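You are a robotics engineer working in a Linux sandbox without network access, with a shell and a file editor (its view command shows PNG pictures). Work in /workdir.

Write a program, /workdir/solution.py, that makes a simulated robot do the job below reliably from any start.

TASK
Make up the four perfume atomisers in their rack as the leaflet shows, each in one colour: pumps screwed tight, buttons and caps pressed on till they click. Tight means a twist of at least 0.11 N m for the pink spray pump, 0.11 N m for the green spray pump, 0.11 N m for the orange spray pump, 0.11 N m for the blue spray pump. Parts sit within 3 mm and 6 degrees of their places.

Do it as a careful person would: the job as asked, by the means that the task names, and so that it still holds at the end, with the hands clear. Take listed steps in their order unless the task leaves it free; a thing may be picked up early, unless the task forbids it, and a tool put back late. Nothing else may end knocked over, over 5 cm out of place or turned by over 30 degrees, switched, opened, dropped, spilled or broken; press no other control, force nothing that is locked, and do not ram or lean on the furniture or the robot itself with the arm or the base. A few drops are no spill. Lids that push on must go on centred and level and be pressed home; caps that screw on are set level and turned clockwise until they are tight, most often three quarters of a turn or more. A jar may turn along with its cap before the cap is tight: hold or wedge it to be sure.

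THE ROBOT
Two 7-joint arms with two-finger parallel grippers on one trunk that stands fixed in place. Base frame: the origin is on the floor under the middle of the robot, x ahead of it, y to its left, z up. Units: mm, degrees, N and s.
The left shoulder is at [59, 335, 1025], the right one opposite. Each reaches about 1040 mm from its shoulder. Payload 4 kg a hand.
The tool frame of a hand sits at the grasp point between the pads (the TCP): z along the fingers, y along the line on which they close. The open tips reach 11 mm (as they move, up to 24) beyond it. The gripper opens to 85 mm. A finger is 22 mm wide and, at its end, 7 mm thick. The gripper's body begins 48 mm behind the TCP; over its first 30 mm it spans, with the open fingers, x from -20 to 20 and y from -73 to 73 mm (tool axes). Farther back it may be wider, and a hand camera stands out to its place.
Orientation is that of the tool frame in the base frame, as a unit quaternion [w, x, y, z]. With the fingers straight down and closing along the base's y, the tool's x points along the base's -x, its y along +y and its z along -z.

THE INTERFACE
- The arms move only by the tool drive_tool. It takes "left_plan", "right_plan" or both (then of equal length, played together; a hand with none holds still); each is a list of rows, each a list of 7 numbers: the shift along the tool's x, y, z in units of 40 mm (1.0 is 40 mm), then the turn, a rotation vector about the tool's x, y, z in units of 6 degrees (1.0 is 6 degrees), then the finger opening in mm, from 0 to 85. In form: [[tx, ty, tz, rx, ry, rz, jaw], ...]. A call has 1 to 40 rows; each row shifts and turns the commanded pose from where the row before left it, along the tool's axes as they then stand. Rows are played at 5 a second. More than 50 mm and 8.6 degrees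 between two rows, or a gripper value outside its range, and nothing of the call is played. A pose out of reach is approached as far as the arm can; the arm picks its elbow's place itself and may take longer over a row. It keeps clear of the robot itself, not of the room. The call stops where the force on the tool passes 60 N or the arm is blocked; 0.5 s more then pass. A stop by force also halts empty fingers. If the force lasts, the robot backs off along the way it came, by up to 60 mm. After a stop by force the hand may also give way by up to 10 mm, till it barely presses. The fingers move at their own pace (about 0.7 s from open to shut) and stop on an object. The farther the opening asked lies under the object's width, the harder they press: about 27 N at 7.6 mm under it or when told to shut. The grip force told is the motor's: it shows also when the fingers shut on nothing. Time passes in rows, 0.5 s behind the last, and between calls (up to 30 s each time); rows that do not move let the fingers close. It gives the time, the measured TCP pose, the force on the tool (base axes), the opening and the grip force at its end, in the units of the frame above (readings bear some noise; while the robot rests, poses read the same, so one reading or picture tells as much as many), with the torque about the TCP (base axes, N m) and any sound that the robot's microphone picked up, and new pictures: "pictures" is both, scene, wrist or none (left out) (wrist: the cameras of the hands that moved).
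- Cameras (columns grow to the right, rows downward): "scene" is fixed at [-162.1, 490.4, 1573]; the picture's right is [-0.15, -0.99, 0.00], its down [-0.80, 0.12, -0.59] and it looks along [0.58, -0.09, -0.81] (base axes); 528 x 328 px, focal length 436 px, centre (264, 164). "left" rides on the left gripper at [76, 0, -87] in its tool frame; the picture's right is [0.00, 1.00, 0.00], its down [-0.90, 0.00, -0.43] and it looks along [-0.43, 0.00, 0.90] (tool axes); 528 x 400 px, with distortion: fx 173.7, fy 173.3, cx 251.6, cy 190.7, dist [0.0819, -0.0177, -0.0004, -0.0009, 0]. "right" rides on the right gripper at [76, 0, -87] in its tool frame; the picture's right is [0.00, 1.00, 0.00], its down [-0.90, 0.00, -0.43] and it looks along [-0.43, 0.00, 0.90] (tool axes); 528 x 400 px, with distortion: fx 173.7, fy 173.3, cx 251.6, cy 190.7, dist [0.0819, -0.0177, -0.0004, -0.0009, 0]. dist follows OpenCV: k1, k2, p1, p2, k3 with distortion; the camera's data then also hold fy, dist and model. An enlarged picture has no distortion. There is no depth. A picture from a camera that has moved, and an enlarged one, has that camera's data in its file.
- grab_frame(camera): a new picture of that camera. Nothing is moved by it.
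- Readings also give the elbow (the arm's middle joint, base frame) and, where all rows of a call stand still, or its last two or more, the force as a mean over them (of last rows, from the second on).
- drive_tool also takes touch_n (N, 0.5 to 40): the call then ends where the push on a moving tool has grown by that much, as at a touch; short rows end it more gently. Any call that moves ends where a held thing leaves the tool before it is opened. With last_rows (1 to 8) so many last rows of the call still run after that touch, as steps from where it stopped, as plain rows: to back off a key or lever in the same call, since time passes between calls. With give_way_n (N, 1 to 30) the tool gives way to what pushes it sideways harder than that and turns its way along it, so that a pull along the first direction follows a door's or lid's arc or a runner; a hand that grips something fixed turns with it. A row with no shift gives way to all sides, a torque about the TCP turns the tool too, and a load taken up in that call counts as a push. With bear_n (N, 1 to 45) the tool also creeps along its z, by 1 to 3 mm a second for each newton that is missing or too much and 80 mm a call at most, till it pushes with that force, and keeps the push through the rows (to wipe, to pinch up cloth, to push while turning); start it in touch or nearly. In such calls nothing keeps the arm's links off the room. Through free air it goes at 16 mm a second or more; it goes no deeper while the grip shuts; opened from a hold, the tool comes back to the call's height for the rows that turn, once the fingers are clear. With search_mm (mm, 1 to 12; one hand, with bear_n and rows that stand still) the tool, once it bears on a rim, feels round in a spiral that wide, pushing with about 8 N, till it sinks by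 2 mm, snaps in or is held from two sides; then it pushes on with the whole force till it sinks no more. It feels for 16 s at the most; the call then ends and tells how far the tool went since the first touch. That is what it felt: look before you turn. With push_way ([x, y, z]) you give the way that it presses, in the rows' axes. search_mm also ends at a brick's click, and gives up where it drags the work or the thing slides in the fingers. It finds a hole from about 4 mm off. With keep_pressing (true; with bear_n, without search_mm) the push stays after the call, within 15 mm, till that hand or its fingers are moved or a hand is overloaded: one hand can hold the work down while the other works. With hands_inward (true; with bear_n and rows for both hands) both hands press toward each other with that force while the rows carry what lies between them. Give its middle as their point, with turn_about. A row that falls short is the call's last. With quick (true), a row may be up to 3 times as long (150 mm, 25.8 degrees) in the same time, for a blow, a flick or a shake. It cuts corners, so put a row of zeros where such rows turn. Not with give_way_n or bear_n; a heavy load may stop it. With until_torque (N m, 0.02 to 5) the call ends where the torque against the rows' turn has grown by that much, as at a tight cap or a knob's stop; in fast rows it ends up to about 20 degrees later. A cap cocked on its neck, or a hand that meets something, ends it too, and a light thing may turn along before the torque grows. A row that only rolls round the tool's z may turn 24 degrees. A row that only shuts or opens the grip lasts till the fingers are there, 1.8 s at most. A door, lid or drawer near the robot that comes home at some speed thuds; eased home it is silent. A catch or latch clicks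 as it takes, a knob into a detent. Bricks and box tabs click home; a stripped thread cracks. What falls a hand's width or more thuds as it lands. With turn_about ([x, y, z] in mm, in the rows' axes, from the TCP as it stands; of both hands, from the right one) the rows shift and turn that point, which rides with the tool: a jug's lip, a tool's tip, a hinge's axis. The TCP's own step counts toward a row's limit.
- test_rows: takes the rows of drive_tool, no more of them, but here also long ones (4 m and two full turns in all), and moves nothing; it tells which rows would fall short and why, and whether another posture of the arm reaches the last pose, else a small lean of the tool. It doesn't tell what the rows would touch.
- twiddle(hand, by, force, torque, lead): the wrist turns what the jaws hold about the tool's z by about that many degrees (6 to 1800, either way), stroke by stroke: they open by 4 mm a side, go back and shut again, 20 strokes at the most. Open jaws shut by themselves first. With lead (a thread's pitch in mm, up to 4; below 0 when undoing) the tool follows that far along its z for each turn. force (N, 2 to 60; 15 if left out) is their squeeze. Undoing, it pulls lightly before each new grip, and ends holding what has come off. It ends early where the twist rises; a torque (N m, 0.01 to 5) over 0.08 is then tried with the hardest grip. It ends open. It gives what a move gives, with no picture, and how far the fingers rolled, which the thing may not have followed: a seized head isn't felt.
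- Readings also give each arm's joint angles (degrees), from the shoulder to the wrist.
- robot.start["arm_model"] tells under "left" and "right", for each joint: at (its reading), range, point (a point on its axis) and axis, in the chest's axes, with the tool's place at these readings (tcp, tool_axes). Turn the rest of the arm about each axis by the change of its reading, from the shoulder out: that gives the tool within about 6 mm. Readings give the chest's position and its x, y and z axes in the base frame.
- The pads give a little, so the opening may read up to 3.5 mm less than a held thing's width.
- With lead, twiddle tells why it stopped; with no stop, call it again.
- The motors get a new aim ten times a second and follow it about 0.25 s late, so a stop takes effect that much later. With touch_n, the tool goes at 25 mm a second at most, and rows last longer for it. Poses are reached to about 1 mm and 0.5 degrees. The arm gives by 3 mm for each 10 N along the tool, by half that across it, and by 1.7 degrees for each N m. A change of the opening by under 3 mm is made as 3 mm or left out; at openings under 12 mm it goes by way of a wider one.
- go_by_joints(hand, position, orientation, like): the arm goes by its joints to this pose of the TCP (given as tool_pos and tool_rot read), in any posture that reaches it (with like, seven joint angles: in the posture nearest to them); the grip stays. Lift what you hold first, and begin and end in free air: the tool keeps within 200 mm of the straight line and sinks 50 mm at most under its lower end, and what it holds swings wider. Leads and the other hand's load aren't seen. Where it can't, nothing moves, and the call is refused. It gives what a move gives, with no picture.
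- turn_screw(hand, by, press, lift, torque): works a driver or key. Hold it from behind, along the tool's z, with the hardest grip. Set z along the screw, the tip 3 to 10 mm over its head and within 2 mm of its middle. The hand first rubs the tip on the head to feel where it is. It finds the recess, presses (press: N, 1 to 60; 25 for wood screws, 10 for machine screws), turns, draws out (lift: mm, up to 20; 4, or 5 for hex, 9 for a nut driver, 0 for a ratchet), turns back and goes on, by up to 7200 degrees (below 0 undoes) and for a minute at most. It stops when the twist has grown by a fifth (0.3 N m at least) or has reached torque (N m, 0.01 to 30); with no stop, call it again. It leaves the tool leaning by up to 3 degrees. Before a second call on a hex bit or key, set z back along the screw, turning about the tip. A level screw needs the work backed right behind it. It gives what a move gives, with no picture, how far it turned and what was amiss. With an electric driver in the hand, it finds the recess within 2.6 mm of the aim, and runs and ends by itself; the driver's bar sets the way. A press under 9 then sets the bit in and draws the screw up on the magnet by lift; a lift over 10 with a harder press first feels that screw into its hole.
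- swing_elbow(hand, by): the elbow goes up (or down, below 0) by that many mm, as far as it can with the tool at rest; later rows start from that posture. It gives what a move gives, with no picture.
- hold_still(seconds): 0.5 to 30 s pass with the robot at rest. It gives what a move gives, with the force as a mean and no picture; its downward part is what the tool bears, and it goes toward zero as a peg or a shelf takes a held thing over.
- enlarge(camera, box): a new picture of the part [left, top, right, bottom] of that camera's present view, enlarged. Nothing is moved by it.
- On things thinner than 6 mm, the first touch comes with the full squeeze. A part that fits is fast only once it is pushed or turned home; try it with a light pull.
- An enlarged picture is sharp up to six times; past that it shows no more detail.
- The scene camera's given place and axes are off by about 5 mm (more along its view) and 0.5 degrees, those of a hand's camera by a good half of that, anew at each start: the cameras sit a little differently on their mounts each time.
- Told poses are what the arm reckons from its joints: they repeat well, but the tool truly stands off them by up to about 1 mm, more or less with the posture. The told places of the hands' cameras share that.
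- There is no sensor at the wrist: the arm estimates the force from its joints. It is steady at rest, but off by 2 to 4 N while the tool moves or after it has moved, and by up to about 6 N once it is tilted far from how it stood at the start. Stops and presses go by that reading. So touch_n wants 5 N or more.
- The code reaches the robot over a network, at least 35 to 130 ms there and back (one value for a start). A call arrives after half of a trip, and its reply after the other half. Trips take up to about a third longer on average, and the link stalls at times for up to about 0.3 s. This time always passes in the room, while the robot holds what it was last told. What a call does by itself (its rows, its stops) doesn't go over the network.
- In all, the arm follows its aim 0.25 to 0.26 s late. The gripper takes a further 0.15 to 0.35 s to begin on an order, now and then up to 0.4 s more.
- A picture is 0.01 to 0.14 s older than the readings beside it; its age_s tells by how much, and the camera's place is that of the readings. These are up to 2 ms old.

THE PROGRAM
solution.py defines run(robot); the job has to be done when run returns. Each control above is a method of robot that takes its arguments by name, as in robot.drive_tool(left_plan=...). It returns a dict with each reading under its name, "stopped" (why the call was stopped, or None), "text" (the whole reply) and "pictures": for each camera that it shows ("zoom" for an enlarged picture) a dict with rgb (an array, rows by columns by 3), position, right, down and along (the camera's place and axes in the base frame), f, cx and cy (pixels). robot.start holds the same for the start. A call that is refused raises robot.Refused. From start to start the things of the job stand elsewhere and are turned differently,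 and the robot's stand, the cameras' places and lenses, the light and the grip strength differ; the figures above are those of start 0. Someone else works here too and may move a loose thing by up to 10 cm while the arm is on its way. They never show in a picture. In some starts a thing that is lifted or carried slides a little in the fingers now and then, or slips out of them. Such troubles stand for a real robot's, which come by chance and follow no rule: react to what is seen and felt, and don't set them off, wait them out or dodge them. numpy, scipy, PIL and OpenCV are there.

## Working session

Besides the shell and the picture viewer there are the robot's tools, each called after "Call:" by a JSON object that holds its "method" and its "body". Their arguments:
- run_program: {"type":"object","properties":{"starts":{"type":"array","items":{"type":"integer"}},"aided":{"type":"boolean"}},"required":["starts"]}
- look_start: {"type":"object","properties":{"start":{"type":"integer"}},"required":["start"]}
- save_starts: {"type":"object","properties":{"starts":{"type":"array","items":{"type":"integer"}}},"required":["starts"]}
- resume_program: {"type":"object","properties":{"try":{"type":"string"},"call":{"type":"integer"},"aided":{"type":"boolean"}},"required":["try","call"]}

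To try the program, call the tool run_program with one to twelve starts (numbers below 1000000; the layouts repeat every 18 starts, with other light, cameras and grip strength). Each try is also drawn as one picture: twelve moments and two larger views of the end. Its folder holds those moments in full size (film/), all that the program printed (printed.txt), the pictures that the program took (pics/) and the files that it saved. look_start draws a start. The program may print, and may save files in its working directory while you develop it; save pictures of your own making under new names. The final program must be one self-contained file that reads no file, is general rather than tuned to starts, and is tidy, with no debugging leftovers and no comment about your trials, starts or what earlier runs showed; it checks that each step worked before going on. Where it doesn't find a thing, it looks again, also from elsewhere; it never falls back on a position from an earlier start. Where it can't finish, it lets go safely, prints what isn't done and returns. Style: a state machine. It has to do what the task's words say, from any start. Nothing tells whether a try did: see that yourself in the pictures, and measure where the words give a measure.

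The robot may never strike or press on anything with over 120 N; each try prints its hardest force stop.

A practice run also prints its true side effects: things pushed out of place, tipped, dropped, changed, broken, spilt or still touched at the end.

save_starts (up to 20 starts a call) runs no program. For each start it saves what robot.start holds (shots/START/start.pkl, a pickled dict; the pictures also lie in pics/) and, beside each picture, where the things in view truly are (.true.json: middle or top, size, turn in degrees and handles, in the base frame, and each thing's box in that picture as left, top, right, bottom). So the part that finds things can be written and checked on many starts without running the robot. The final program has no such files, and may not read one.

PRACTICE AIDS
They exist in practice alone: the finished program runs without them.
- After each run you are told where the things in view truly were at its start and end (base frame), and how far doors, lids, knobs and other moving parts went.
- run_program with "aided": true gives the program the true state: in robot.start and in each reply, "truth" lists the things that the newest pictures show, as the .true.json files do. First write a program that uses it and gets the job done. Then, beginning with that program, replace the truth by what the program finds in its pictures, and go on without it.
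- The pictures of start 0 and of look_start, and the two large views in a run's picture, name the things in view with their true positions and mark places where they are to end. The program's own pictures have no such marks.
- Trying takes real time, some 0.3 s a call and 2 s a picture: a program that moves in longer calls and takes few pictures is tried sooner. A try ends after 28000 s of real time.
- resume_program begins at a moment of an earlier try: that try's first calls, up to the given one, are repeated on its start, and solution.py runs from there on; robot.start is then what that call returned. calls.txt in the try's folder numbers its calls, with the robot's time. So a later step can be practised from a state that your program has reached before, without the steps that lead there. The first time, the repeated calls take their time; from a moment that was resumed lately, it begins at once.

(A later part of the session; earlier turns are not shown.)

```bash
cd /workdir; cat src/50_find.py | sed -n '1,400p' | grep -n "^def " ; sed -n '/^def find_mark/,/^def /p;/^def seen_in_hand/,/^def /p;/^def settle/,/^def /p' src/*.py; cat src/65_plan.py
```

```text
3:def blobs(view, mask, z):
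12:def dot_colours(view, pose):
25:def guess_racks(view):
45:def ways_to_rest(bench, view, pixel, area):
63:def match(view, evidence, part, patch):
86:def settle(view, part, blockers=(), reaches=(2.0, 1.2, 0.7, 0.5)):
94:def is_hollow(view, part):
104:def explain(view, bench, colour, evidence, patch, point, area):
123:def spot_parts(view, bench):
154:def colour_share(view, part):
162:def found_again(view, part, blockers):
172:def take_in(view, bench):
183:def open_sides(part, eye, turns, bodies):
191:def label_strength(view, colour, pose):
200:def nozzle_strength(view, colour, pose):
210:def fit_nozzle(view, part, angle):
218:def find_mark(view, part, turns):
230:def points_backward(view, part):
def seen_in_hand(view, kind, held):
    """A held part's pose in the tool frame, and whether it has slid in the fingers.

    The camera sees it nearly end-on, so it counts as sunk or tilted only if that is much, and matches clearly better.
    """
    frame = hand_pose(apply(view.tool, [0, 0, PINCH]), hand_angles(view.tool)[0], 0.0)

    def moved(drop, tilt, spread):
        start = frame @ twist([0, 0, drop, 0, tilt, 0]) @ inverse(frame) @ view.tool @ held
        return fit(view, kind.shown, start, frame, spread, (3.0, 2.0, 1.2, 0.7, 0.5))

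    pose, support = moved(0, 0, [1.5, 0.5, 0, 0, 0, 0.5])
    if kind is not BUTTON and support < 0.7:
        slips = itertools.product(np.arange(0.0, kind.height - kind.pinch + 7.0, 5.0), (0, -12, 12, -24, 24))
        slid, better = max((moved(*slip, [1.5, 0.5, 3, 0, 6, 0.5]) for slip in slips), key=lambda found: found[1])
        much = pose[2, 3] - slid[2, 3] > 7.0 or angle_between(pose[:3, 2], slid[:3, 2]) > 10.0
        if much and better > max(support + 0.3, 0.45):
            return inverse(view.tool) @ slid, True
    return inverse(view.tool) @ pose if support > 0.45 else held, False


def fit_finger_tips(view, offset):
def settle(view, part, blockers=(), reaches=(2.0, 1.2, 0.7, 0.5)):
    """Move a resting part onto its edges; returns the share of its outline that lies on an edge."""
    turns = part.kind is VIAL or part.stance == LYING
    part.pose, support = fit(view, part.kind.coloured, part.pose, shift(*part.middle), [4, 4, 0, 0, 0, 10 * turns],
                             reaches, blockers)
    return support


def is_hollow(view, part):
def find_mark(view, part, turns):
    """The turn of a standing part about its axis that puts its front where the view shows its mark, or None."""
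    strength = label_strength if part.kind is VIAL else nozzle_strength
    strengths = np.array([strength(view, part.colour, part.pose @ turn("z", angle)) for angle in turns])
    if strengths.max(initial=0.0) < 0.45:
        return None
    offsets = wrap(np.array(turns) - turns[strengths.argmax()])
    weights = np.maximum(strengths - 0.5 * strengths.max(), 0) * (np.abs(offsets) < 30)
    angle = turns[strengths.argmax()] + np.average(offsets, weights=weights)
    return angle if part.kind is VIAL else fit_nozzle(view, part, angle)


def points_backward(view, part):
# ---------------------------------------------------------------- choosing grasps

LEANS = (-10, 0, 10, 20, 30, 40)
FLIPS = ((-35, 55), (-30, 60), (-15, 60), (55, -35), (50, -40), (60, -15))    # the leans at picking and at putting
STEP_BACK = 45.0    # how far a hand stands back so that its camera sees past what it holds


@dataclass(eq=False)
class Transfer:
    """One trip of a part in a hand."""

    arm: Arm
    part: Part
    held: np.ndarray         # the part's pose in the tool frame
    put_lean: float
    width: float             # of the part between the pads
    opening: float
    cost: float
    goal: np.ndarray = None  # where the part is put
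    final: bool = False      # whether that is in the rack

    @property
    def pick(self):
        return self.part.pose @ inverse(self.held)

    @property
    def put(self):
        return self.goal @ inverse(self.held)

    @property
    def hover(self):
        """The hand's pose before the pick, with its finger tips just over the part."""
        tips = apply(self.pick, np.vstack(pad_clouds(self.opening)))[:, 2].min()
        return lifted(self.pick, apply(self.part.pose, self.part.kind.cloud)[:, 2].max() + 8.0 - tips)

    @property
    def load(self):
        return apply(self.held, self.part.kind.cloud[::3])

    @property
    def outcome(self):
        """The part's pose when the hand stands at the origin, ready to put it."""
        return hand_pose([0, 0, 0], 0, self.put_lean) @ self.held


def by_its_ends(part, yaw):
    return abs(part.pose[:3, 2] @ toward(yaw + 90.0)) > 0.7


def width_of(part, yaw):
    return part.kind.height if by_its_ends(part, yaw) else 2 * part.kind.radius


def hold_for(part, yaw, lean, put_lean, aside=0.0):
    """The part's pose in a hand whose pads stay above its underside at both leans; None if they would miss it."""
    kind, body, width = part.kind, part.kind.coloured[0], width_of(part, yaw)
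    if by_its_ends(part, yaw):
        point = part.middle
        contact = point + np.arange(1.0 - kind.radius, kind.radius - 0.5, 0.5)[:, None] * toward(yaw)
    else:
        point = apply(part.pose, [0, 0, kind.height - kind.pinch if part.stance == INVERTED else kind.pinch])
        contact = apply(part.pose, np.arange(body.bottom + 1.0, body.top - 0.5, 0.5)[:, None] * UP)
    held = inverse(hand_pose(point + aside * toward(yaw), yaw, lean) @ shift(z=-PINCH)) @ part.pose
    for tilt in (lean, put_lean):
        hand = hand_pose([0, 0, 0], 0, tilt)
        lack = apply(hand @ held, body.cloud)[:, 2].min() + 2.2 - apply(hand, pad_clouds(width)[0])[:, 2].min()
        held = inverse(hand) @ lifted(hand @ held, -max(lack, 0.0))
    x, _, z = apply(held @ inverse(part.pose), contact).T
    covered = PAD.side_distance(np.column_stack([x, z + PAD.half_y - tip_reach(width)])) < -0.5
    return held if 0.5 * covered.sum() >= 4.5 else None


def attitudes_for(part):
    """Yaws and pairs of leans with which a part is carried as it is, or brought a quarter turn nearer to upright."""
    level = [(lean, lean) for lean in LEANS]
    if part.stance == LYING:
        top = heading(part.pose[:3, 2])
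        yaws = top + np.arange(0, 360, 90 if part.kind in (BUTTON, CAP) else 180)
        return ([(top + 180 * (put_lean < lean), lean, put_lean) for lean, put_lean in FLIPS]
                + [(yaw, *pair) for yaw in yaws for pair in level])
    yaws = heading(part.pose[:3, 0]) + np.array(part.kind.flats)
    return [(yaw, *pair) for yaw in yaws for pair in level + list(FLIPS) * (part.stance == INVERTED)]


def stood_back(pose, height):
    return shift(*(height * UP - STEP_BACK * toward(hand_angles(pose)[0]))) @ pose


class Planner:
    """Chooses how to take a part: into the rack if a hand can, or else to a handier place on the board."""

    def __init__(self, pilot, bench):
        self.pilot, self.bench = pilot, bench

    def plan(self, part, room):
        """The best trip for a part, with about this much room round the fingers where that can be had.

        Where it seems too tight for any, the fingers are let feel whether it is.
        """
        for least_room in (1.0, -2.0):
            grasps = list(self.grasps(part, room, least_room))
            transfer = self.first_workable(self.into_rack(grasps)) or self.first_workable(self.onto_board(grasps))
            if transfer is not None:
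                return transfer
        raise Setback("no hand can take it")

    def first_workable(self, transfers):
        """The cheapest of these transfers that an arm can carry out, or None."""
        tried = Counter()
        for transfer in sorted(transfers, key=lambda transfer: transfer.cost):
            if tried[id(transfer.held)] < 3 and tried.total() < 30 and self.can_put(transfer):
                tried[id(transfer.held)] += 1
                shape = moving_hand(transfer.arm.gap, transfer.opening)
                if self.pilot.best_way(transfer.arm, transfer.hover, shape, self.carries(transfer))[0] > 5.0:
                    return transfer
        return None

    def carries(self, transfer):
        """The ways from the hover before the pick to the put."""
        shape = np.vstack([hand_cloud(transfer.opening), transfer.load])
        return [between(transfer.hover, transfer.pick) + route
                for route in self.pilot.routes(transfer.pick, transfer.put, shape, [transfer.part])]

    def strain(self, arm, *poses):
        """A cost for poses that lie near the end of an arm's reach or need a wrist turned far; None beyond it."""
        slack = self.pilot.slack(arm, *poses)
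        offset = abs(wrap(hand_angles(poses[0])[0] - heading(arm.chain.wrist(poses[0]) - arm.chain.shoulder)))
        return None if slack < 8.0 else 0.5 * max(40.0 - slack, 0.0) + 0.03 * offset + 0.4 * max(offset - 140.0, 0.0)

    def grasps(self, part, room, least_room):
        obstacles = self.bench.obstacles([part], self.bench.ground(part.middle))
        rise = max(self.bench.height(BOARD) + 85.0 - apply(part.pose, part.kind.cloud)[:, 2].min(), 40.0)
        for yaw, lean, put_lean in attitudes_for(part):
            pinch = hand_pose(part.middle, yaw, lean) @ shift(z=-PINCH)
            if max(arm.chain.slack(pinch) for arm in self.pilot.arms) < 0.0:
                continue
            cost, held, opening = self.fingering(part, (yaw, lean, put_lean), obstacles, room, least_room)
            if held is None:
                continue
            if lean == put_lean:
                cost += 0.4 * abs(lean - 13) + 15 * (lean > 30) + 100 * (part.stance != UPRIGHT)
            else:
                cost += 90 - abs(put_lean - lean)
            pick = part.pose @ inverse(held)
            for arm in self.pilot.arms:
                strain = self.strain(arm, pick, lifted(pick, rise))
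                if strain is not None:
                    yield Transfer(arm, part, held, put_lean, width_of(part, yaw), opening,
                                   cost + strain + 4 * (arm not in self.pilot.out))

    @staticmethod
    def fingering(part, attitude, obstacles, room, least_room):
        """The cost, hold and opening with which the fingers best get round a part; the hold is None if they can't."""
        best = math.inf, None, None
        for aside in (0, 5, -5, 8, -8, 11, -11, 14, -14):
            held = hold_for(part, *attitude, aside) if best[0] > 2 * abs(aside) else None
            for play in () if held is None else (16, 9):
                opening = round(width_of(part, attitude[0])) + play
                free = clearance(apply(part.pose @ inverse(held), hand_cloud(opening)), obstacles)
                cost = 2 * abs(aside) + 16 - play + 6.0 * max(room - free, 0.0)
                if free > least_room and cost < best[0]:
                    best = cost, held, opening
                if free > room:
                    break
        return best

    def put_as(self, grasp, goal, final, extra=0.0):
        """A list with the transfer of a grasp to a goal, or an empty one if that is out of reach."""
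        put = goal @ inverse(grasp.held)
        above = stood_back(put, grasp.part.kind.overhead + 10.0) if final else lifted(put, 85.0)
        strain = self.strain(grasp.arm, put, above, lifted(put, 60.0))
        return [] if strain is None else [replace(grasp, goal=goal, final=final, cost=grasp.cost + strain + extra)]

    def into_rack(self, grasps):
        for grasp in grasps:
            part = grasp.part
            seat = self.bench.pocket(part.colour) @ shift(z=part.kind.seat)
            if part.kind is PUMP or part.stance == UPRIGHT and not part.kind.mark:
                if angle_between(grasp.outcome[:3, 2], UP) < 3.0:
                    radial = heading(seat[:3, 3] - grasp.arm.chain.shoulder)
                    for yaw in radial + np.arange(-60, 61, 20):
                        goal = shift(*seat[:3, 3]) @ turn("z", yaw + heading(grasp.outcome[:3, 0]))
                        yield from self.put_as(grasp, goal, True)
            elif part.stance == UPRIGHT and part.faced:
                yield from self.put_as(grasp, seat, True)

    def free_spots(self, part):
        """Places on the board, with room all round, from which the part's trip into the rack is easy."""
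        pocket = self.bench.pocket(part.colour)[:3, 3]
        finisher = min(self.pilot.arms, key=lambda arm: apart(arm.chain.shoulder, pocket))
        obstacles = [body for body in self.bench.obstacles([part]) if body[0] not in (BOARD, TABLE)]
        spots = []
        for point in apply(self.bench.pose, grid((-325, 325), (-130, 110), (0, 0), 22.0)):
            room = clearance((point + 8.0 * UP)[None], obstacles, 70.0)
            if room > (58.0 if part.kind is PUMP else 35.0):
                stretch = max(abs(apart(finisher.chain.shoulder, point) - 490.0) - 70.0, 0.0)
                spots.append((0.15 * stretch + 0.01 * apart(point, pocket) + 70.0 - room, point))
        chosen = []
        for cost, point in sorted(spots, key=lambda spot: spot[0]):
            if len(chosen) < 10 and all(apart(point, other) > 60.0 for _, other in chosen):
                chosen.append((cost, point))
        return chosen

    def onto_board(self, grasps):
        """Trips to a free place on the board; a pump can only lie there."""
        grasps = [grasp for grasp in grasps if grasp.part.kind is not PUMP or abs(grasp.outcome[2, 2]) < 0.1]
        if not grasps:
            return
        part = grasps[0].part
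        grasps = sorted(grasps, key=lambda grasp: grasp.cost)
        grasps = grasps[:24] + grasps[24::8]
        for (spot_cost, point), grasp in itertools.product(self.free_spots(part), grasps):
            radial = heading(point - grasp.arm.chain.shoulder)
            if part.stance == UPRIGHT and part.faced:
                front = heading(self.bench.pose[:3, 0]) - heading(grasp.outcome[:3, 0])
                yaws = [(front + offset, 0.15 * abs(offset)) for offset in range(-120, 121, 30)]
            elif abs(grasp.outcome[2, 2]) < 0.5:
                radial -= heading(grasp.outcome[:3, 2])
                yaws = [(radial + offset, 0.2 * abs(abs(offset) - 90)) for offset in (60, -60, 90, -90, 120, -120)]
            else:
                hides_front = part.stance == UPRIGHT and bool(part.kind.mark)    # then it has to show other sides
                yaws = [(yaw, 0.5 * hides_front * max(90.0 - abs(wrap(yaw - hand_angles(grasp.pick)[0])), 0.0))
                        for yaw in radial + np.arange(-135, 136, 45)]
            for yaw, yaw_cost in yaws:
                goal = set_on(part.kind, turn("z", yaw) @ grasp.outcome, point)
                yield from self.put_as(grasp, goal, False, spot_cost + yaw_cost)

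    def can_put(self, transfer):
        part, chain = transfer.part, transfer.arm.chain
        obstacles = self.bench.obstacles([part] + self.bench.atomiser(part.colour) * transfer.final, BOARD)
        return (clearance(apply(transfer.put, hand_cloud(transfer.opening)), obstacles) > 3.0
                and chain.postures(transfer.pick) and chain.postures(transfer.put))

    def wrench(self, colour):
        """The arm, its pose in the middle of a stroke, and the stroke with which to screw a pump."""
        seat = self.bench.pocket(colour) @ shift(z=PUMP.seat)
        obstacles = self.bench.obstacles(self.bench.atomiser(colour))
        options = []
        for arm, lean, offset, stroke in itertools.product(self.pilot.arms, (6, 12, 20, 30), (0, -20, 20), (90, 60)):
            yaw = heading(seat[:3, 3] - arm.chain.shoulder) + offset
            middle = seat @ inverse(hold_for(Part(colour, PUMP, seat), yaw, lean, lean))
            poses = [turned_about(seat[:3, 3], angle, middle) for angle in np.linspace(-stroke / 2, stroke / 2, 7)]
            strain = self.strain(arm, middle, lifted(middle, 70.0), *poses)
            if strain is not None and all(clearance(apply(pose, hand_cloud(35)), obstacles) > 3.0 for pose in poses):
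                cost = strain + 0.4 * abs(lean - 10) + 90 - stroke + 4 * (arm not in self.pilot.out)
                options.append((cost, arm, middle, stroke))
        if not options:
            raise Setback(f"no hand can turn the {colour} pump")
        return min(options, key=lambda option: option[0])[1:]


def set_on(kind, pose, point):
    """A part's pose, shifted so that its middle is over a point and its underside at that point's height."""
    middle = apply(pose, [0, 0, kind.height / 2])
    return shift(*(point - [middle[0], middle[1], apply(pose, kind.coloured[0].cloud)[:, 2].min()])) @ pose
```

```bash
cd /workdir; cat src/15_shapes.py; cat dev/endbtn.py; ls dev
```

```text
# ---------------------------------------------------------------- shapes

@dataclass(eq=False)
class Solid:
    """A prism along z with a rounded rectangle for its section and bevelled ends."""

    half_x: float
    half_y: float
    corner: float
    bottom: float
    top: float
    bevel: float = 0.0
    x: float = 0.0
    y: float = 0.0

    def __post_init__(self):
        angles = np.radians(np.arange(0, 360, 10) + 5.0)
        outward = np.column_stack([np.cos(angles), np.sin(angles)])
        core = np.sign(outward) * [self.half_x - self.corner, self.half_y - self.corner] + [self.x, self.y]
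        rings = ((self.bottom, self.bevel), (self.bottom + self.bevel, 0.0),
                 (self.top - self.bevel, 0.0), (self.top, self.bevel))
        self.cloud = np.vstack([np.column_stack([core + outward * (self.corner - inset), np.full(len(core), z)])
                                for z, inset in rings])
        self.corners = np.array(list(itertools.product(*zip(self.cloud.min(axis=0), self.cloud.max(axis=0)))))

    def raised(self, height):
        return replace(self, bottom=self.bottom + height, top=self.top + height)

    def side_distance(self, points):
        flat = np.abs(points[..., :2] - [self.x, self.y]) - [self.half_x - self.corner, self.half_y - self.corner]
        return np.linalg.norm(np.maximum(flat, 0), axis=-1) + np.minimum(flat.max(axis=-1), 0) - self.corner

    def distance(self, points):
        """Signed distance of points that are given in the solid's frame."""
        side = self.side_distance(points)
        end = np.abs(points[..., 2] - (self.top + self.bottom) / 2) - (self.top - self.bottom) / 2
        return np.hypot(np.maximum(side, 0), np.maximum(end, 0)) + np.minimum(np.maximum(side, end), 0)


def cylinder(radius, bottom, top, bevel=0.0, x=0.0, y=0.0):
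    return Solid(radius, radius, radius, bottom, top, bevel, x, y)


def block(half_x, half_y, bottom, top, x=0.0, y=0.0):
    return Solid(half_x, half_y, 0.5, bottom, top, 0.0, x, y)


@dataclass(eq=False)
class Kind:
    """A kind of part. Its origin lies in the middle of its bottom, its front faces -y."""

    name: str
    coloured: list
    white: list
    pinch: float          # the height at which the fingers take it
    seat: float           # the height, over the vial's bottom, at which it ends
    meets: float          # how far over its seat it first meets what takes it
    fits: float           # how far over its seat the close fit begins
    rests: float = 0.0    # how far over its seat it rests until it is fastened
    mark: tuple = ()      # height and half size of the label or nozzle on its front
    flats: range = range(0, 360, 15)    # the turns from its front at which it sits still between two pads

    @property
    def solids(self):
        return self.coloured + self.white

    @property
    def radius(self):
        return self.coloured[0].half_x

    @property
    def height(self):
        return self.coloured[-1].top

    @cached_property
    def cloud(self):
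        return np.vstack([solid.cloud for solid in self.solids])

    @property
    def shown(self):
        """The solids that show well in a picture."""
        return self.coloured + self.white[:1]

    @property
    def overhead(self):
        """A height over its seat at which it passes its like in the other pockets."""
        return max(np.ptp(self.cloud[:, 2]) + 25.0, self.meets + 30.0)


VIAL = Kind("vial", [Solid(13.9, 13.9, 2.0, 0.0, 50.3, 2.0), cylinder(8.5, 50.3, 60.0, 0.3)], [],
            pinch=34.0, seat=0.0, meets=18.0, fits=18.0, mark=(33.5, 7.5), flats=range(0, 360, 90))
PUMP = Kind("pump", [cylinder(12.5, 0.0, 15.0, 1.0), cylinder(9.0, 15.0, 23.0, 0.5)],
            [cylinder(2.0, 23.0, 31.0, 0.4), cylinder(3.0, -10.0, 0.0), cylinder(1.5, -40.0, -10.0)],
            pinch=10.0, seat=50.3, meets=49.7, fits=9.7, rests=5.7)
BUTTON = Kind("button", [cylinder(6.35, 0.0, 11.0, 0.8)], [],
              pinch=9.0, seat=75.0, meets=6.3, fits=6.3, rests=1.0, mark=(8.0, 0.7), flats=range(9, 360, 18))
CAP = Kind("cap", [cylinder(12.4, 0.0, 27.0, 0.8)], [],
           pinch=18.0, seat=65.3, meets=20.7, fits=8.0, rests=2.0)
NOZZLE = cylinder(1.4, 0.0, 0.4)    # stands out of a button's front
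KINDS = (VIAL, PUMP, BUTTON, CAP)    # in the leaflet's order
UPRIGHT, LYING, INVERTED = 0, 90, 180    # a part's stance is the angle of its axis from the vertical


@dataclass(eq=False)
class Part:
    colour: str
    kind: Kind
    pose: np.ndarray
    score: float = 1.0       # how well it matched the picture
    detail: float = 0.0      # the pixels for each millimetre in that picture
    faced: bool = False      # whether the pose tells where its front is

    def __str__(self):
        return f"{self.colour} {self.kind.name}"

    @property
    def middle(self):
        return apply(self.pose, [0, 0, self.kind.height / 2])

    @property
    def stance(self):
        return 90 * round(angle_between(self.pose[:3, 2], UP) / 90)

    @property
    def bodies(self):
        return [(solid, self.pose) for solid in self.kind.solids]

    @property
    def clouds(self):
        return [apply(self.pose, solid.cloud) for solid in self.kind.coloured]


def resting(kind, stance, point, yaw):
    """The pose of a part that rests on a point; if it lies, its top points toward `yaw`."""
    height = kind.radius if stance == LYING else kind.height / 2
    return shift(*point) @ shift(z=height) @ turn("z", yaw) @ turn("y", stance) @ shift(z=-kind.height / 2)


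def reversed_pose(part):
    """The pose at which a part fills the same space with its ends swapped."""
    return part.pose @ shift(z=part.kind.height) @ turn("x", 180)


CAMERA = shift(76, 0, -87) @ turn("y", -25.5) @ turn("z", 90)    # in the tool frame
PAD = Solid(11.0, 19.0, 5.0, 0.0, 6.5)
PINCH = 16.0    # how far beyond the tool's centre the pads take a part
OPEN = 85.0


def tip_reach(gap):
    """How far the finger tips stand beyond the tool's centre at this opening."""
    return math.sqrt(57.5 ** 2 - (gap / 2 - 5.7) ** 2) - 33.0


def pad_clouds(gap):
    x, along, out = PAD.cloud.T
    return [np.column_stack([x, side * (gap / 2 + out), along - PAD.half_y + tip_reach(gap)]) for side in (1, -1)]


def finger_sections(gap):
    """Sections of a finger from its tip to the gripper's body: half width, inner y, outer y and z."""
    half, tip = gap / 2, tip_reach(gap)
    return np.array([(11, half, half + 7.5, tip), (11, half, half + 8, tip - 5), (12, half, half + 15, tip - 7),
                     (12, half, half + 15, tip - 35), (17, half, half + 32, tip - 39),
                     (20, max(half - 15, 0), half / 3 + 60, -47), (20, 0, half / 3 + 60, -48), (20, 0, 73, -80)])


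def finger_clouds(gap):
    """Convex pieces, in the tool frame, that cover the fingers."""
    rings = [np.array([[x, y, z] for x in (-width, width) for y in (inner, outer)])
             for width, inner, outer, z in finger_sections(gap)]
    return [np.vstack(pair) * [1, side, 1] for pair in zip(rings, rings[1:]) for side in (1, -1)]


def grid(xs, ys, zs, spacing):
    """Points that fill a box which is given by three ranges."""
    axes = [np.linspace(low, high, math.ceil(abs(high - low) / spacing) + 1) for low, high in (xs, ys, zs)]
    return np.array(list(itertools.product(*axes)))


@lru_cache(maxsize=None)
def hand_cloud(gap):
    """Points, in the tool frame, on everything of a hand that could hit something."""
    pieces, sections = [], finger_sections(gap)
    for near, far in zip(sections, sections[1:]):
        for width, inner, outer, z in np.linspace(near, far, math.ceil((near[3] - far[3]) / 9), endpoint=False):
            pieces += [grid((-width, width), (side * inner, side * outer), (z, z), 11.0) for side in (1, -1)]
    pieces += [grid((40, 104), (-17, 17), (-80, -118), 13.0), grid((-55, -30), (-17, 17), (-78, -118), 13.0)]
    for radius, z in [(41, -80), (41, -98), (41, -120)] + [(55, z) for z in range(-150, -380, -25)]:
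        pieces.append(np.array([radius * toward(angle) + [0, 0, z] for angle in range(0, 360, 20)]))
    return np.vstack(pieces)


def moving_hand(gap, opening):
    """The same for a hand whose fingers move on the way."""
    return np.vstack([hand_cloud(width) for width in {round(width) for width in np.linspace(gap, opening, 3)}])


exec(open('/workdir/dev/un.py').read())
from multiprocessing import Pool
def one(d):
    n=int(d.split('start')[1]); S=pickle.load(open(f'/workdir/shots/{n%18}/start.pkl','rb'))
    tj=json.load(open(glob.glob(f'/workdir/shots/{n%18}/pics/*scene.true.json')[0]))
    tj=tj if isinstance(tj,list) else tj['things']
    B=true_board({t['name']:t for t in tj}); b=Bench(B,list(COLOURS)); pm=picmap(d); out=[]; ims=[]
    for c in COLOURS:
        parts=[Part(c,k,b.pocket(c)@shift(z=k.seat)) for k in KINDS[:3]]; m=parts[2].middle
        for call,f in sorted(pm.items()):
            p=json.load(open(f[:-4]+'.json')); off=inverse(B)[:3,:3]@(np.array(p['position'])-m)
            if angle_between(off,[0,-120,160])<5.5 and np.linalg.norm(off)>190:
                v=uview(d,call,85)
                if np.linalg.norm(v.project(m)-[264,200])<70:
                    move,s=locate_stack(v,parts,[(RACK,B)]); seen=replace(parts[2],pose=move@parts[2].pose); settle(v,seen)
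                    a=find_mark(v,seen,range(-20,21,4))
                    if a is not None or s>0.8:
                        out.append(None if a is None else round(float(a),1)); ims.append(draw(v,sc=1.5,crop=(v.project(seen.middle),60),text=f'{n} {out[-1]}')); break
        else: out.append('-')
    return n,out,ims
with Pool(2) as P: R=P.map(one,[os.path.basename(d) for d in sorted(glob.glob('/workdir/runs/'+sys.argv[1]+'_*'))])
for n,o,_ in R: print(n,o)
mont([i for r in R for i in r[2]],8)
a.png
b.png
ba.pkl
ba.py
btn2.py
btnyaw.py
build.sh
devlib.py
dims.py
e1.py
e2.py
e3.py
e4.py
e5.py
e6.py
elib.py
endbtn.py
facet.py
fakeslide.py
feed.py
fing.py
full.py
gripx.py
gripy.py
hand.py
held_ds.py
held_show.py
held_stat.py
hold.py
ins.py
ins2.py
kin0.py
kin1.py
lab.py
m0.png
m1.png
m2.png
mock.py
mockall.sh
mont.py
noz2.py
noz3.py
noz4.py
off.py
p1.py
p2.py
p3.py
p4.py
ph.py
ph2.py
plib.py
pm.py
pumpyaw.py
rect.py
roll.py
scr.py
seg.sh
showlog.py
slides.py
snap.py
sup.py
t1.py
t10.py
t11.py
t12.py
t13.py
t14.py
t15.py
t16.py
t17.py
t2.py
t3.py
t4.py
t5.py
t6.py
t7.py
t8.py
t9.py
tab.py
turnbtn.py
un.py
vials.py
yaw.py
```

```bash
cd /workdir; cat dev/un.py; echo ------; cat dev/btn2.py; echo ------; cat dev/btnyaw.py; echo ------; cat dev/turnbtn.py; echo -----; cat dev/full.py; sed -n '/^def open_sides/,/^def points_backward/p' src/50_find.py
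```

```text
exec(open('/workdir/dev/off.py').read())
sys.path.insert(0,'/workdir/dev')
from pm import picmap
def _rel():
    q=load('023_start110')[5]; return inverse(q['tool'])@View(dict(q['pic'],rgb=np.zeros((2,2,3)))).camera
REL=_rel()
def uview(d,call,gap,err=(0,0,0)):
    f=picmap(d)[call]; p=json.load(open(f[:-4]+'.json')); p['rgb']=np.array(Image.open(f).convert('RGB'))
    tool=View(p).camera@inverse(REL)
    return View(p,FA(tool,gap,err))
------
import re,sys,glob
w=lambda a:(a+180)%360-180
rows=[]
for d in sorted(glob.glob('runs/018_*')+glob.glob('runs/02[01]_*')):
    L=open(d+'/out.txt').read().splitlines()
    st=None; r={}
    for l in L:
        m=re.match(r'   board .*\] (\S+) ',l)
        if m: board=float(m[1])
        m=re.match(r'== (\w+) (\w+) (\w+) t=',l)
        if m: st=m.groups()
        if not st or st[2]!='button': continue
        if l.startswith('   ->') and st[0]=='face':
            m=re.search(r'st(\S+) yaw(\S+) .*faced=(\w+) TRUE \(.*\], (\S+), (\S+)\)',l)
            r={'est':float(m[2]),'true':float(m[4])} if m and m[1]=='0' else {}
        if '[plan<' in l and r:
            m=re.search(r'pick\[\s*(\S+)\s+(\S+?)\s*\] put\[\s*(\S+)\s+(\S+?)\s*\]',l); r['pick']=[float(x) for x in m.groups()]
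        if '[check_hold' in l and 'pick' in r:
            r['held']=float(re.search(r'TRUE \(.*\], (\S+), (\S+)\)',l)[1])
        if 'search_mm' in l: r['search']=1
        if l.startswith('   ->') and st[0]=='check' and 'held' in r:
            end=float(re.search(r'TRUE \(.*\], (\S+), (\S+)\)',l)[1]); b=round(board/45)*45
            rows.append((w(end-b),w(r['true']-r['est']),w(r['held']-b),r['pick'],r.get('search',0),d[5:],st[1])); r={}
import numpy as np
A=np.array([r[:3] for r in rows]); print(len(rows),A.std(0),np.corrcoef(A.T)[0])
from collections import Counter
print(sorted(Counter(A[:,0].round()).items()))
for r in sorted(rows,key=lambda r:-abs(r[0]))[:14]: print(r)
------
import re,sys,glob
rows=[]
for pat in sys.argv[1:]:
  for d in sorted(glob.glob(pat)):
    L=open(d+'/out.txt').read().splitlines()
    st=None; est=true=None; pick=None
    for l in L:
        m=re.match(r'== (\w+) (\w+) (\w+) t=',l)
        if m: st=m.groups()
        if not st or st[2]!='button': continue
        if l.startswith('   ->') and st[0]=='face':
            m=re.search(r'st(\S+) yaw(\S+) .*faced=(\w+) TRUE \(.*\], (\S+), (\S+)\)',l)
            est=true=None
            if m and m[1]=='0': est,true=float(m[2]),float(m[4])
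        if '[plan<' in l:
            m=re.search(r'pick\[\s*(\S+)\s+(\S+?)\s*\] put\[\s*(\S+)\s+(\S+?)\s*\]',l); pick=[float(x) for x in m.groups()]
        if '[check_hold' in l and true is not None and pick:
            m=re.search(r'TRUE \(.*\], (\S+), (\S+)\)',l)
            w=lambda a:(a+180)%360-180
            rel0=w(true-pick[0]); rel1=w(float(m[1])-pick[2])
            rows.append((rel0%90,rel0,w(rel1-rel0),pick[1],d[5:],st[1])); true=None
for r in sorted(rows): print('%3.0f %5.0f  ch %4.0f lean %3.0f %s %s'%r)
------
def run(robot):
    r=robot.start
    def pose(r):
        w,x,y,z=r['right_tool_rot']; p=shift(*r['right_tool_pos']); p[:3,:3]=Rotation.from_quat([x,y,z,w]).as_matrix(); return p
    def show(tagg,r):
        t=robot.grab_frame(camera='right')
        T={x['name']:x for x in t.get('truth',[])}
        builtins.print(tagg,'hand yaw %.1f'%hand_angles(pose(r))[0],'T',r['right_ft_torque'],'F',r['right_ft_force'],r.get('stopped'),[l for l in r['text'].splitlines() if l.startswith('heard')],[(k.split()[-1],v['yaw'],v['centre'][2]) for k,v in T.items() if k.startswith('orange')])
    show('start',r)
    aim=pose(r)
    axis=apply(aim,[-4.04,0,27.11])
    def go(p,jaw=0.0,**o):
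        nonlocal aim
        rows=[]
        for q in p:
            s=inverse(aim)@q; m=np.r_[s[:3,3],rotation_vector(s)]
            rows.append([*(m/ROW_UNITS).tolist(),jaw]); aim=q
        r=robot.drive_tool(right_plan=rows,**o)
        if r['stopped']: aim=pose(r)
        return r
    show('up',go([lifted(aim,2.0)]))
    for a in (-3,-3,-6,6,6,6,6,-18):
        base=aim
        show('turn %d'%a,go([turned_about(axis,b,base) for b in np.linspace(0,a,abs(a)+1)[1:]],until_torque=0.2))
    show('open',go([aim],29.0))
    show('lift',go(between(aim,lifted(aim,30),10),29.0))
-----

TN={'vial':'perfume vial','pump':'spray pump','button':'spray button','cap':'atomiser cap'}
KNOWN={}; T0=time.time()
_c2=Arm.call
def _c3(self,control,**a):
    r=_c2(self,control,**a)
    for t in r.get('truth') or []: KNOWN[t['name']]=t
    return r
Arm.call=_c3
def tr(colour,kind):
    t=KNOWN.get(f'{colour} {TN[kind.name]}')
    return None if t is None else (t['centre'],t['yaw'],t['tilt'])
def desc(p):
    if p is None: return 'None'
    return f"{p} mid{p.middle} st{p.stance} yaw{heading(p.pose[:3,0]):.0f} top{heading(p.pose[:3,2]):.0f} sc{p.score:.2f} d{p.detail:.1f} faced={p.faced} TRUE {tr(p.colour,p.kind)}"
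def wrap_state(name):
    f=getattr(Job,name)
    def g(self):
        if name!='choose':
            tag(f"{name}_{self.step.colour}_{self.step.kind.name}")
            print(f"== {name} {self.step.colour} {self.step.kind.name} t={self.arms[0].readings.get('t')} wall={time.time()-T0:.0f}")
        r=f(self)
        if name in('seek','face','check'): print('   ->',desc(self.part))
        if name=='survey':
            for p in self.bench.loose: print('     ',desc(p))
        if name=='measure_rack':
            print('   board',self.bench.pose[:3,3],heading(self.bench.pose[:3,0]),self.bench.colours)
        if name=='check':
            dump()
            if DEV.get('until') and DEV['until'](self): raise KeyboardInterrupt
        return r
    setattr(Job,name,g)
for s in State: wrap_state(s.name.lower())
import inspect
def spy(name,fmt,owner=None,only=None):
    f=globals()[name] if owner is None else getattr(owner,name)
    def g(*a,**k):
        t0=time.process_time(); r=f(*a,**k)
        caller=inspect.stack(0)[1].function
        if only is None or only(caller): print(f"    [{name}<{caller}]",fmt(r,*a,**k),f"cpu{time.process_time()-t0:.1f}" if time.process_time()-t0>0.5 else '')
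        return r
    if owner is None: globals()[name]=g
    else: setattr(owner,name,g)
def dpose(a,b):
    return f"d{a[:3,3]-b[:3,3]} r{rotation_vector(a@inverse(b))}"
spy('fit',lambda r,v,s,p,*a,**k:f"sup {r[1]:.2f} {dpose(r[0],p)}",only=lambda c:c not in('settle','locate','<genexpr>'))
spy('settle',lambda r,v,p,*a,**k:f"sup {r:.2f} {desc(p)}",only=lambda c:c!='explain')
spy('slide_onto_edges',lambda r,v,s,p,*a,**k:dpose(r,p),only=lambda c:c!='locate')
spy('colour_share',lambda r,*a:f"{r:.2f}",only=lambda c:c!='take_in')
spy('camera_offset',lambda r,v:f"{r}")
spy('take_in',lambda r,*a:'')
spy('find_mark',lambda r,v,p,t:f"{r} of {t if len(t)<5 else len(t)} str {np.array([label_strength(v,p.colour,p.pose@turn('z',a)) for a in t]) if p.kind is VIAL else max([nozzle_strength(v,p.colour,p.pose@turn('z',a)) for a in t],default=0)}")
spy('fit_nozzle',lambda r,v,p,a:f'{a:.1f} -> {r}')
spy('locate_stack',lambda r,v,ps,b:f"sup {r[1]:.2f} n{len(ps)} top{ps[-1].pose[2,3]:.1f} {dpose(r[0]@ps[0].pose,ps[0].pose)}")
spy('fault_seen',lambda r,*a:f"{r}",Job)
spy('feed',lambda r,j,*a:f"{r} TRUE {[tr(j.step.colour,k) for k in KINDS[:KINDS.index(j.step.kind)+1]][-2:]}",Job)
spy('seen_in_hand',lambda r,v,k,h:f"change {(r[0]-h)[:3,3]} rot{rotation_vector(r[0]@inverse(h))} mid{apply(v.tool@r[0],[0,0,k.height/2])} slid={r[1]}")
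spy('plan',lambda t,*a:f"{t.arm.side} pick{np.round(hand_angles(t.pick))} put{np.round(hand_angles(t.put))} final={t.final} open{t.opening} cost{t.cost:.0f} goal{t.goal[:3,3]} held{t.held[:3,3]}",Planner)
spy('wrench',lambda t,*a:f"{t[0].side} {np.round(hand_angles(t[1]))} stroke {t[2]}",Planner)
spy('sight_pocket',lambda r,j,*a:f"d{r[:3,3]}",Job)
spy('see_hold',lambda r,j:f"held{j.transfer.held[:3,3]} TRUE {tr(j.step.colour,j.step.kind)}",Job)
def run(robot):
    for t in robot.start.get('truth') or []: KNOWN[t['name']]=t
    try: Job(robot).run()
    except KeyboardInterrupt: pass
    except Exception: print(traceback.format_exc()); builtins.print(traceback.format_exc())
    dump()
    builtins.print(''.join(l for l in open('out.txt') if re.match(r'[a-zA-Z]',l)))
import re
_rec=Job.recover
def _guard(self):
    DEV['rec']=DEV.get('rec',0)+1
    if DEV['rec']>12 or self.arms[0].readings.get('t',0)>2300: raise KeyboardInterrupt
    return _rec(self)
Job.recover=_guard
def open_sides(part, eye, turns, bodies):
    """Of these turns of a standing part about its axis, those at which an eye would see its mark."""
    normals = np.array([toward(heading(-part.pose[:3, 1]) + angle) for angle in turns])
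    points = apply(part.pose, [0, 0, part.kind.mark[0]]) + part.kind.radius * normals
    seen = ((normals * unit(eye - points)).sum(axis=1) > 0.3) & ~hidden(points, eye, bodies, 3.5)
    return [angle for angle, shows in zip(turns, seen) if shows]


def label_strength(view, colour, pose):
    """From 0 to 1, how clearly a vial at this pose shows lettering on white, and not mirrored in its colour."""
    z, half = VIAL.mark
    face = apply(pose, grid((-half, half), (-VIAL.radius,) * 2, (z - half, z + half), 0.5))
    level = view.at(view.contrast[..., 0], face).reshape(math.isqrt(len(face)), -1)
    ink = cv2.morphologyEx(level, cv2.MORPH_BLACKHAT, np.ones((9, 9), np.uint8))
    return float(ramp(np.percentile(ink, 90), 0.015, 0.115) * (1 - 0.6 * view.at(view.tint(colour), face).mean()))


def nozzle_strength(view, colour, pose):
    """From 0 to 1, how much colour is missing where the white nozzle of a button at this pose would be."""
    hue, saturation, _ = view.tones
    purity = (saturation * np.cos(np.radians(hue - COLOURS[colour][0]))).astype(np.float32)
    z, half = BUTTON.mark
    nozzle = grid((-half, half), (-BUTTON.radius - NOZZLE.top,) * 2, (z - half, z + half), half / 2)
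    usual = max(np.median(view.at(purity, apply(pose, nozzle - 4.2 * UP))), 0.1)
    return float(np.clip(1 - view.at(purity, apply(pose, nozzle)).mean() / usual, 0, 1))


def fit_nozzle(view, part, angle):
    """A button's turn, made more exact on the edges of its nozzle; None if there are no such edges."""
    frame = part.pose @ turn("z", angle) @ shift(z=BUTTON.mark[0])
    guess = frame @ shift(y=-BUTTON.radius) @ turn("x", 90)
    seen, support = fit(view, [NOZZLE], guess, frame, [0, 0, 0.5, 0, 0, 10], (1.0, 0.7, 0.5, 0.4))
    return angle + rotation_vector(seen @ inverse(guess))[2] if support > 0.6 else None


def find_mark(view, part, turns):
    """The turn of a standing part about its axis that puts its front where the view shows its mark, or None."""
    strength = label_strength if part.kind is VIAL else nozzle_strength
    strengths = np.array([strength(view, part.colour, part.pose @ turn("z", angle)) for angle in turns])
    if strengths.max(initial=0.0) < 0.45:
        return None
    offsets = wrap(np.array(turns) - turns[strengths.argmax()])
    weights = np.maximum(strengths - 0.5 * strengths.max(), 0) * (np.abs(offsets) < 30)
    angle = turns[strengths.argmax()] + np.average(offsets, weights=weights)
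    return angle if part.kind is VIAL else fit_nozzle(view, part, angle)


def points_backward(view, part):
```

```bash
cd /workdir; cat src/10_base.py | sed -n '1,140p'; sed -n '/^def fit(/,/^def /p' src/35_fit.py; cat dev/devlib.py | head -60
```

```text
"""Make up four perfume atomisers in their rack: vials, then pumps, then buttons, then caps.

Units are mm, degrees and newtons. A pose is a 4 x 4 matrix in the robot's base frame.
"""
import itertools
import math
from collections import Counter
from dataclasses import dataclass, replace
from enum import Enum, auto
from functools import cached_property, lru_cache

import cv2
import numpy as np
from scipy.ndimage import gaussian_filter1d, maximum_filter1d
from scipy.spatial.transform import Rotation

UP = np.array([0.0, 0.0, 1.0])


class Setback(Exception):
    """A step did not work; the state machine decides how to go on."""


TROUBLES = (Setback, ValueError, cv2.error)    # the last two can come from a picture that shows nothing of use


# ---------------------------------------------------------------- geometry

def shift(x=0.0, y=0.0, z=0.0):
    pose = np.eye(4)
    pose[:3, 3] = x, y, z
    return pose


def turn(axis, degrees):
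    i, j = {"x": (1, 2), "y": (2, 0), "z": (0, 1)}[axis]
    c, s = math.cos(math.radians(degrees)), math.sin(math.radians(degrees))
    pose = np.eye(4)
    pose[i, i], pose[i, j], pose[j, i], pose[j, j] = c, -s, s, c
    return pose


def twist(move):
    """The pose for three shifts and a rotation vector."""
    pose = shift(*move[:3])
    pose[:3, :3] = cv2.Rodrigues(np.radians(np.asarray(move[3:6], float)))[0]
    return pose


def inverse(pose):
    result = np.eye(4)
    result[:3, :3] = pose[:3, :3].T
    result[:3, 3] = -pose[:3, :3].T @ pose[:3, 3]
    return result


def apply(pose, points):
    return np.asarray(points, float) @ pose[:3, :3].T + pose[:3, 3]


def rotation_vector(matrix):
    return np.degrees(Rotation.from_matrix(matrix[:3, :3]).as_rotvec())


def unit(vectors):
    vectors = np.asarray(vectors, float)
    return vectors / np.maximum(np.linalg.norm(vectors, axis=-1, keepdims=True), 1e-9)


def heading(vector):
    return math.degrees(math.atan2(vector[1], vector[0]))


def toward(degrees):
    return np.array([math.cos(math.radians(degrees)), math.sin(math.radians(degrees)), 0.0])


def wrap(degrees):
    return (degrees + 180.0) % 360.0 - 180.0


def angle_between(a, b):
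    return math.degrees(math.acos(np.clip(unit(a) @ unit(b), -1.0, 1.0)))


def apart(a, b):
    """The level distance between two points."""
    return math.hypot(a[0] - b[0], a[1] - b[1])


def lifted(pose, height):
    return shift(z=height) @ pose


def at_height(pose, z):
    return lifted(pose, z - pose[2, 3])


def turned_about(point, degrees, pose):
    """The pose after a turn about the upright line through a point."""
    return shift(*point) @ turn("z", degrees) @ shift(*-point) @ pose


def hand_pose(point, yaw, lean):
    """Fingers down, camera toward `yaw`; `lean` swings the fingers toward `yaw` and the camera up."""
    return shift(*point) @ turn("z", yaw) @ turn("x", 180) @ turn("y", lean)


def hand_angles(pose):
    """The yaw and the lean of a hand."""
    yaw = heading(pose[:3, 1]) + 90.0
    return yaw, math.degrees(math.atan2(pose[:3, 2] @ toward(yaw), -pose[2, 2]))


def between(start, end, step=30.0, spin=0.0):
    """Evenly spaced poses from after `start` up to `end`, which turn by `spin` about the vertical on the way."""
    offset = end[:3, 3] - start[:3, 3]
    tilt = rotation_vector(inverse(start) @ turn("z", -spin) @ end)
    count = max(1, math.ceil(max(np.linalg.norm(offset) / step, math.hypot(spin, *tilt) / 7.5) - 1e-6))
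    return [shift(*offset * share) @ turned_about(start[:3, 3], spin * share, start) @ twist([0, 0, 0, *tilt * share])
            for share in np.arange(1, count + 1) / count]


def fit(view, solids, pose, frame, spread, reaches=(2.0, 1.2, 0.7, 0.5), blockers=()):
    """Move a model onto its edges, within `spread` along and about the axes of `frame`.

    Returns the pose and the share of the outline that lies on an edge.
    """
    scale, total, support = view.scale(frame[:3, 3]), np.zeros(6), 0.0
    for reach in reaches:
        points, normals = contour(view, solids, pose, blockers)
        if len(points) < 12:
            return pose, 0.0
        offsets, strengths = view.edges(view.project(points), normals, max(reach * scale, 2.0))
        weights = np.minimum(strengths / 0.015, 1.0)
        move, misses = solve_edges(view, points, normals, offsets, weights, frame, total, spread,
                                   max(0.5, reach * scale / 6))
        total += move
        pose = frame @ twist(move) @ inverse(frame) @ pose
        support = float(np.mean(weights * (np.abs(misses) < max(1.0, 0.3 * scale))))
    return pose, support


def locate(view, solids, pose, blockers):

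# ======== dev only
import builtins, pickle, time, traceback
np.set_printoptions(precision=2, suppress=True, linewidth=200)
LOG=[]; DEV={'tag':'','truth':None,'n':0}
def print(*a,**k):
    with open('out.txt','a') as f: builtins.print(*a,**k,file=f)
def tag(t): DEV['tag']=t
_call=Arm.call
def _devcall(self,control,**a):
    t0=time.time()
    r=_call(self,control,**a); DEV['n']+=1
    if r.get('truth'): DEV['truth']=r['truth']
    if control=='enlarge':
        p=dict(r['pictures']['zoom']); p.pop('rgb')
        LOG.append(dict(pic=p,n=DEV['n'],tag=DEV['tag'],side=self.side,tool=self.pose,gap=self.gap,err=self.camera_error.copy(),truth=r.get('truth'),joints=self.joints))
        print(f"  #{DEV['n']} pic{len(LOG)} {DEV['tag']}")
    else:
        e=inverse(self.aim)@self.pose
        opt={k:v for k,v in a.items() if not k.endswith('_plan') and k not in('position','orientation','like','hand')}
        n=len(a.get(self.side+'_plan',[]))
        lines=[l for l in r['text'].splitlines() if not l.startswith(('left_','right_','chest','t:','left joints','right joints'))]
        print(f"  #{DEV['n']} {control[:5]} {self.side[0]} n{n} t={r.get('t')} p",self.pose[:3,3],'e',self.pose[:3,3]-self.aim[:3,3],'F',np.array(self.read('ft_force')),'T',np.array(self.read('ft_torque')),'g',self.gap,self.read('grasp_force'),'q',self.joints.round().astype(int),opt or '',lines or '')
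    return r
Arm.call=_devcall
def dump(): pickle.dump(LOG,open('log.pkl','wb'))
def truth_of(robot):
    return {t['name']:t for t in robot.start.get('truth',[])}
def true_board(T):
    po=np.array(T['orange spray pump']['centre']); a=T['orange spray pump']['yaw']
    c=apply(shift(*po)@turn('z',a),[-178,-20,0]); l=turn('z',-a)[:3,:3]@c
    l[0]=round(l[0]/50)*50; l[1]=686+round((l[1]-686)/50)*50; l[2]=758
    return turn('z',a)@shift(*l)
```

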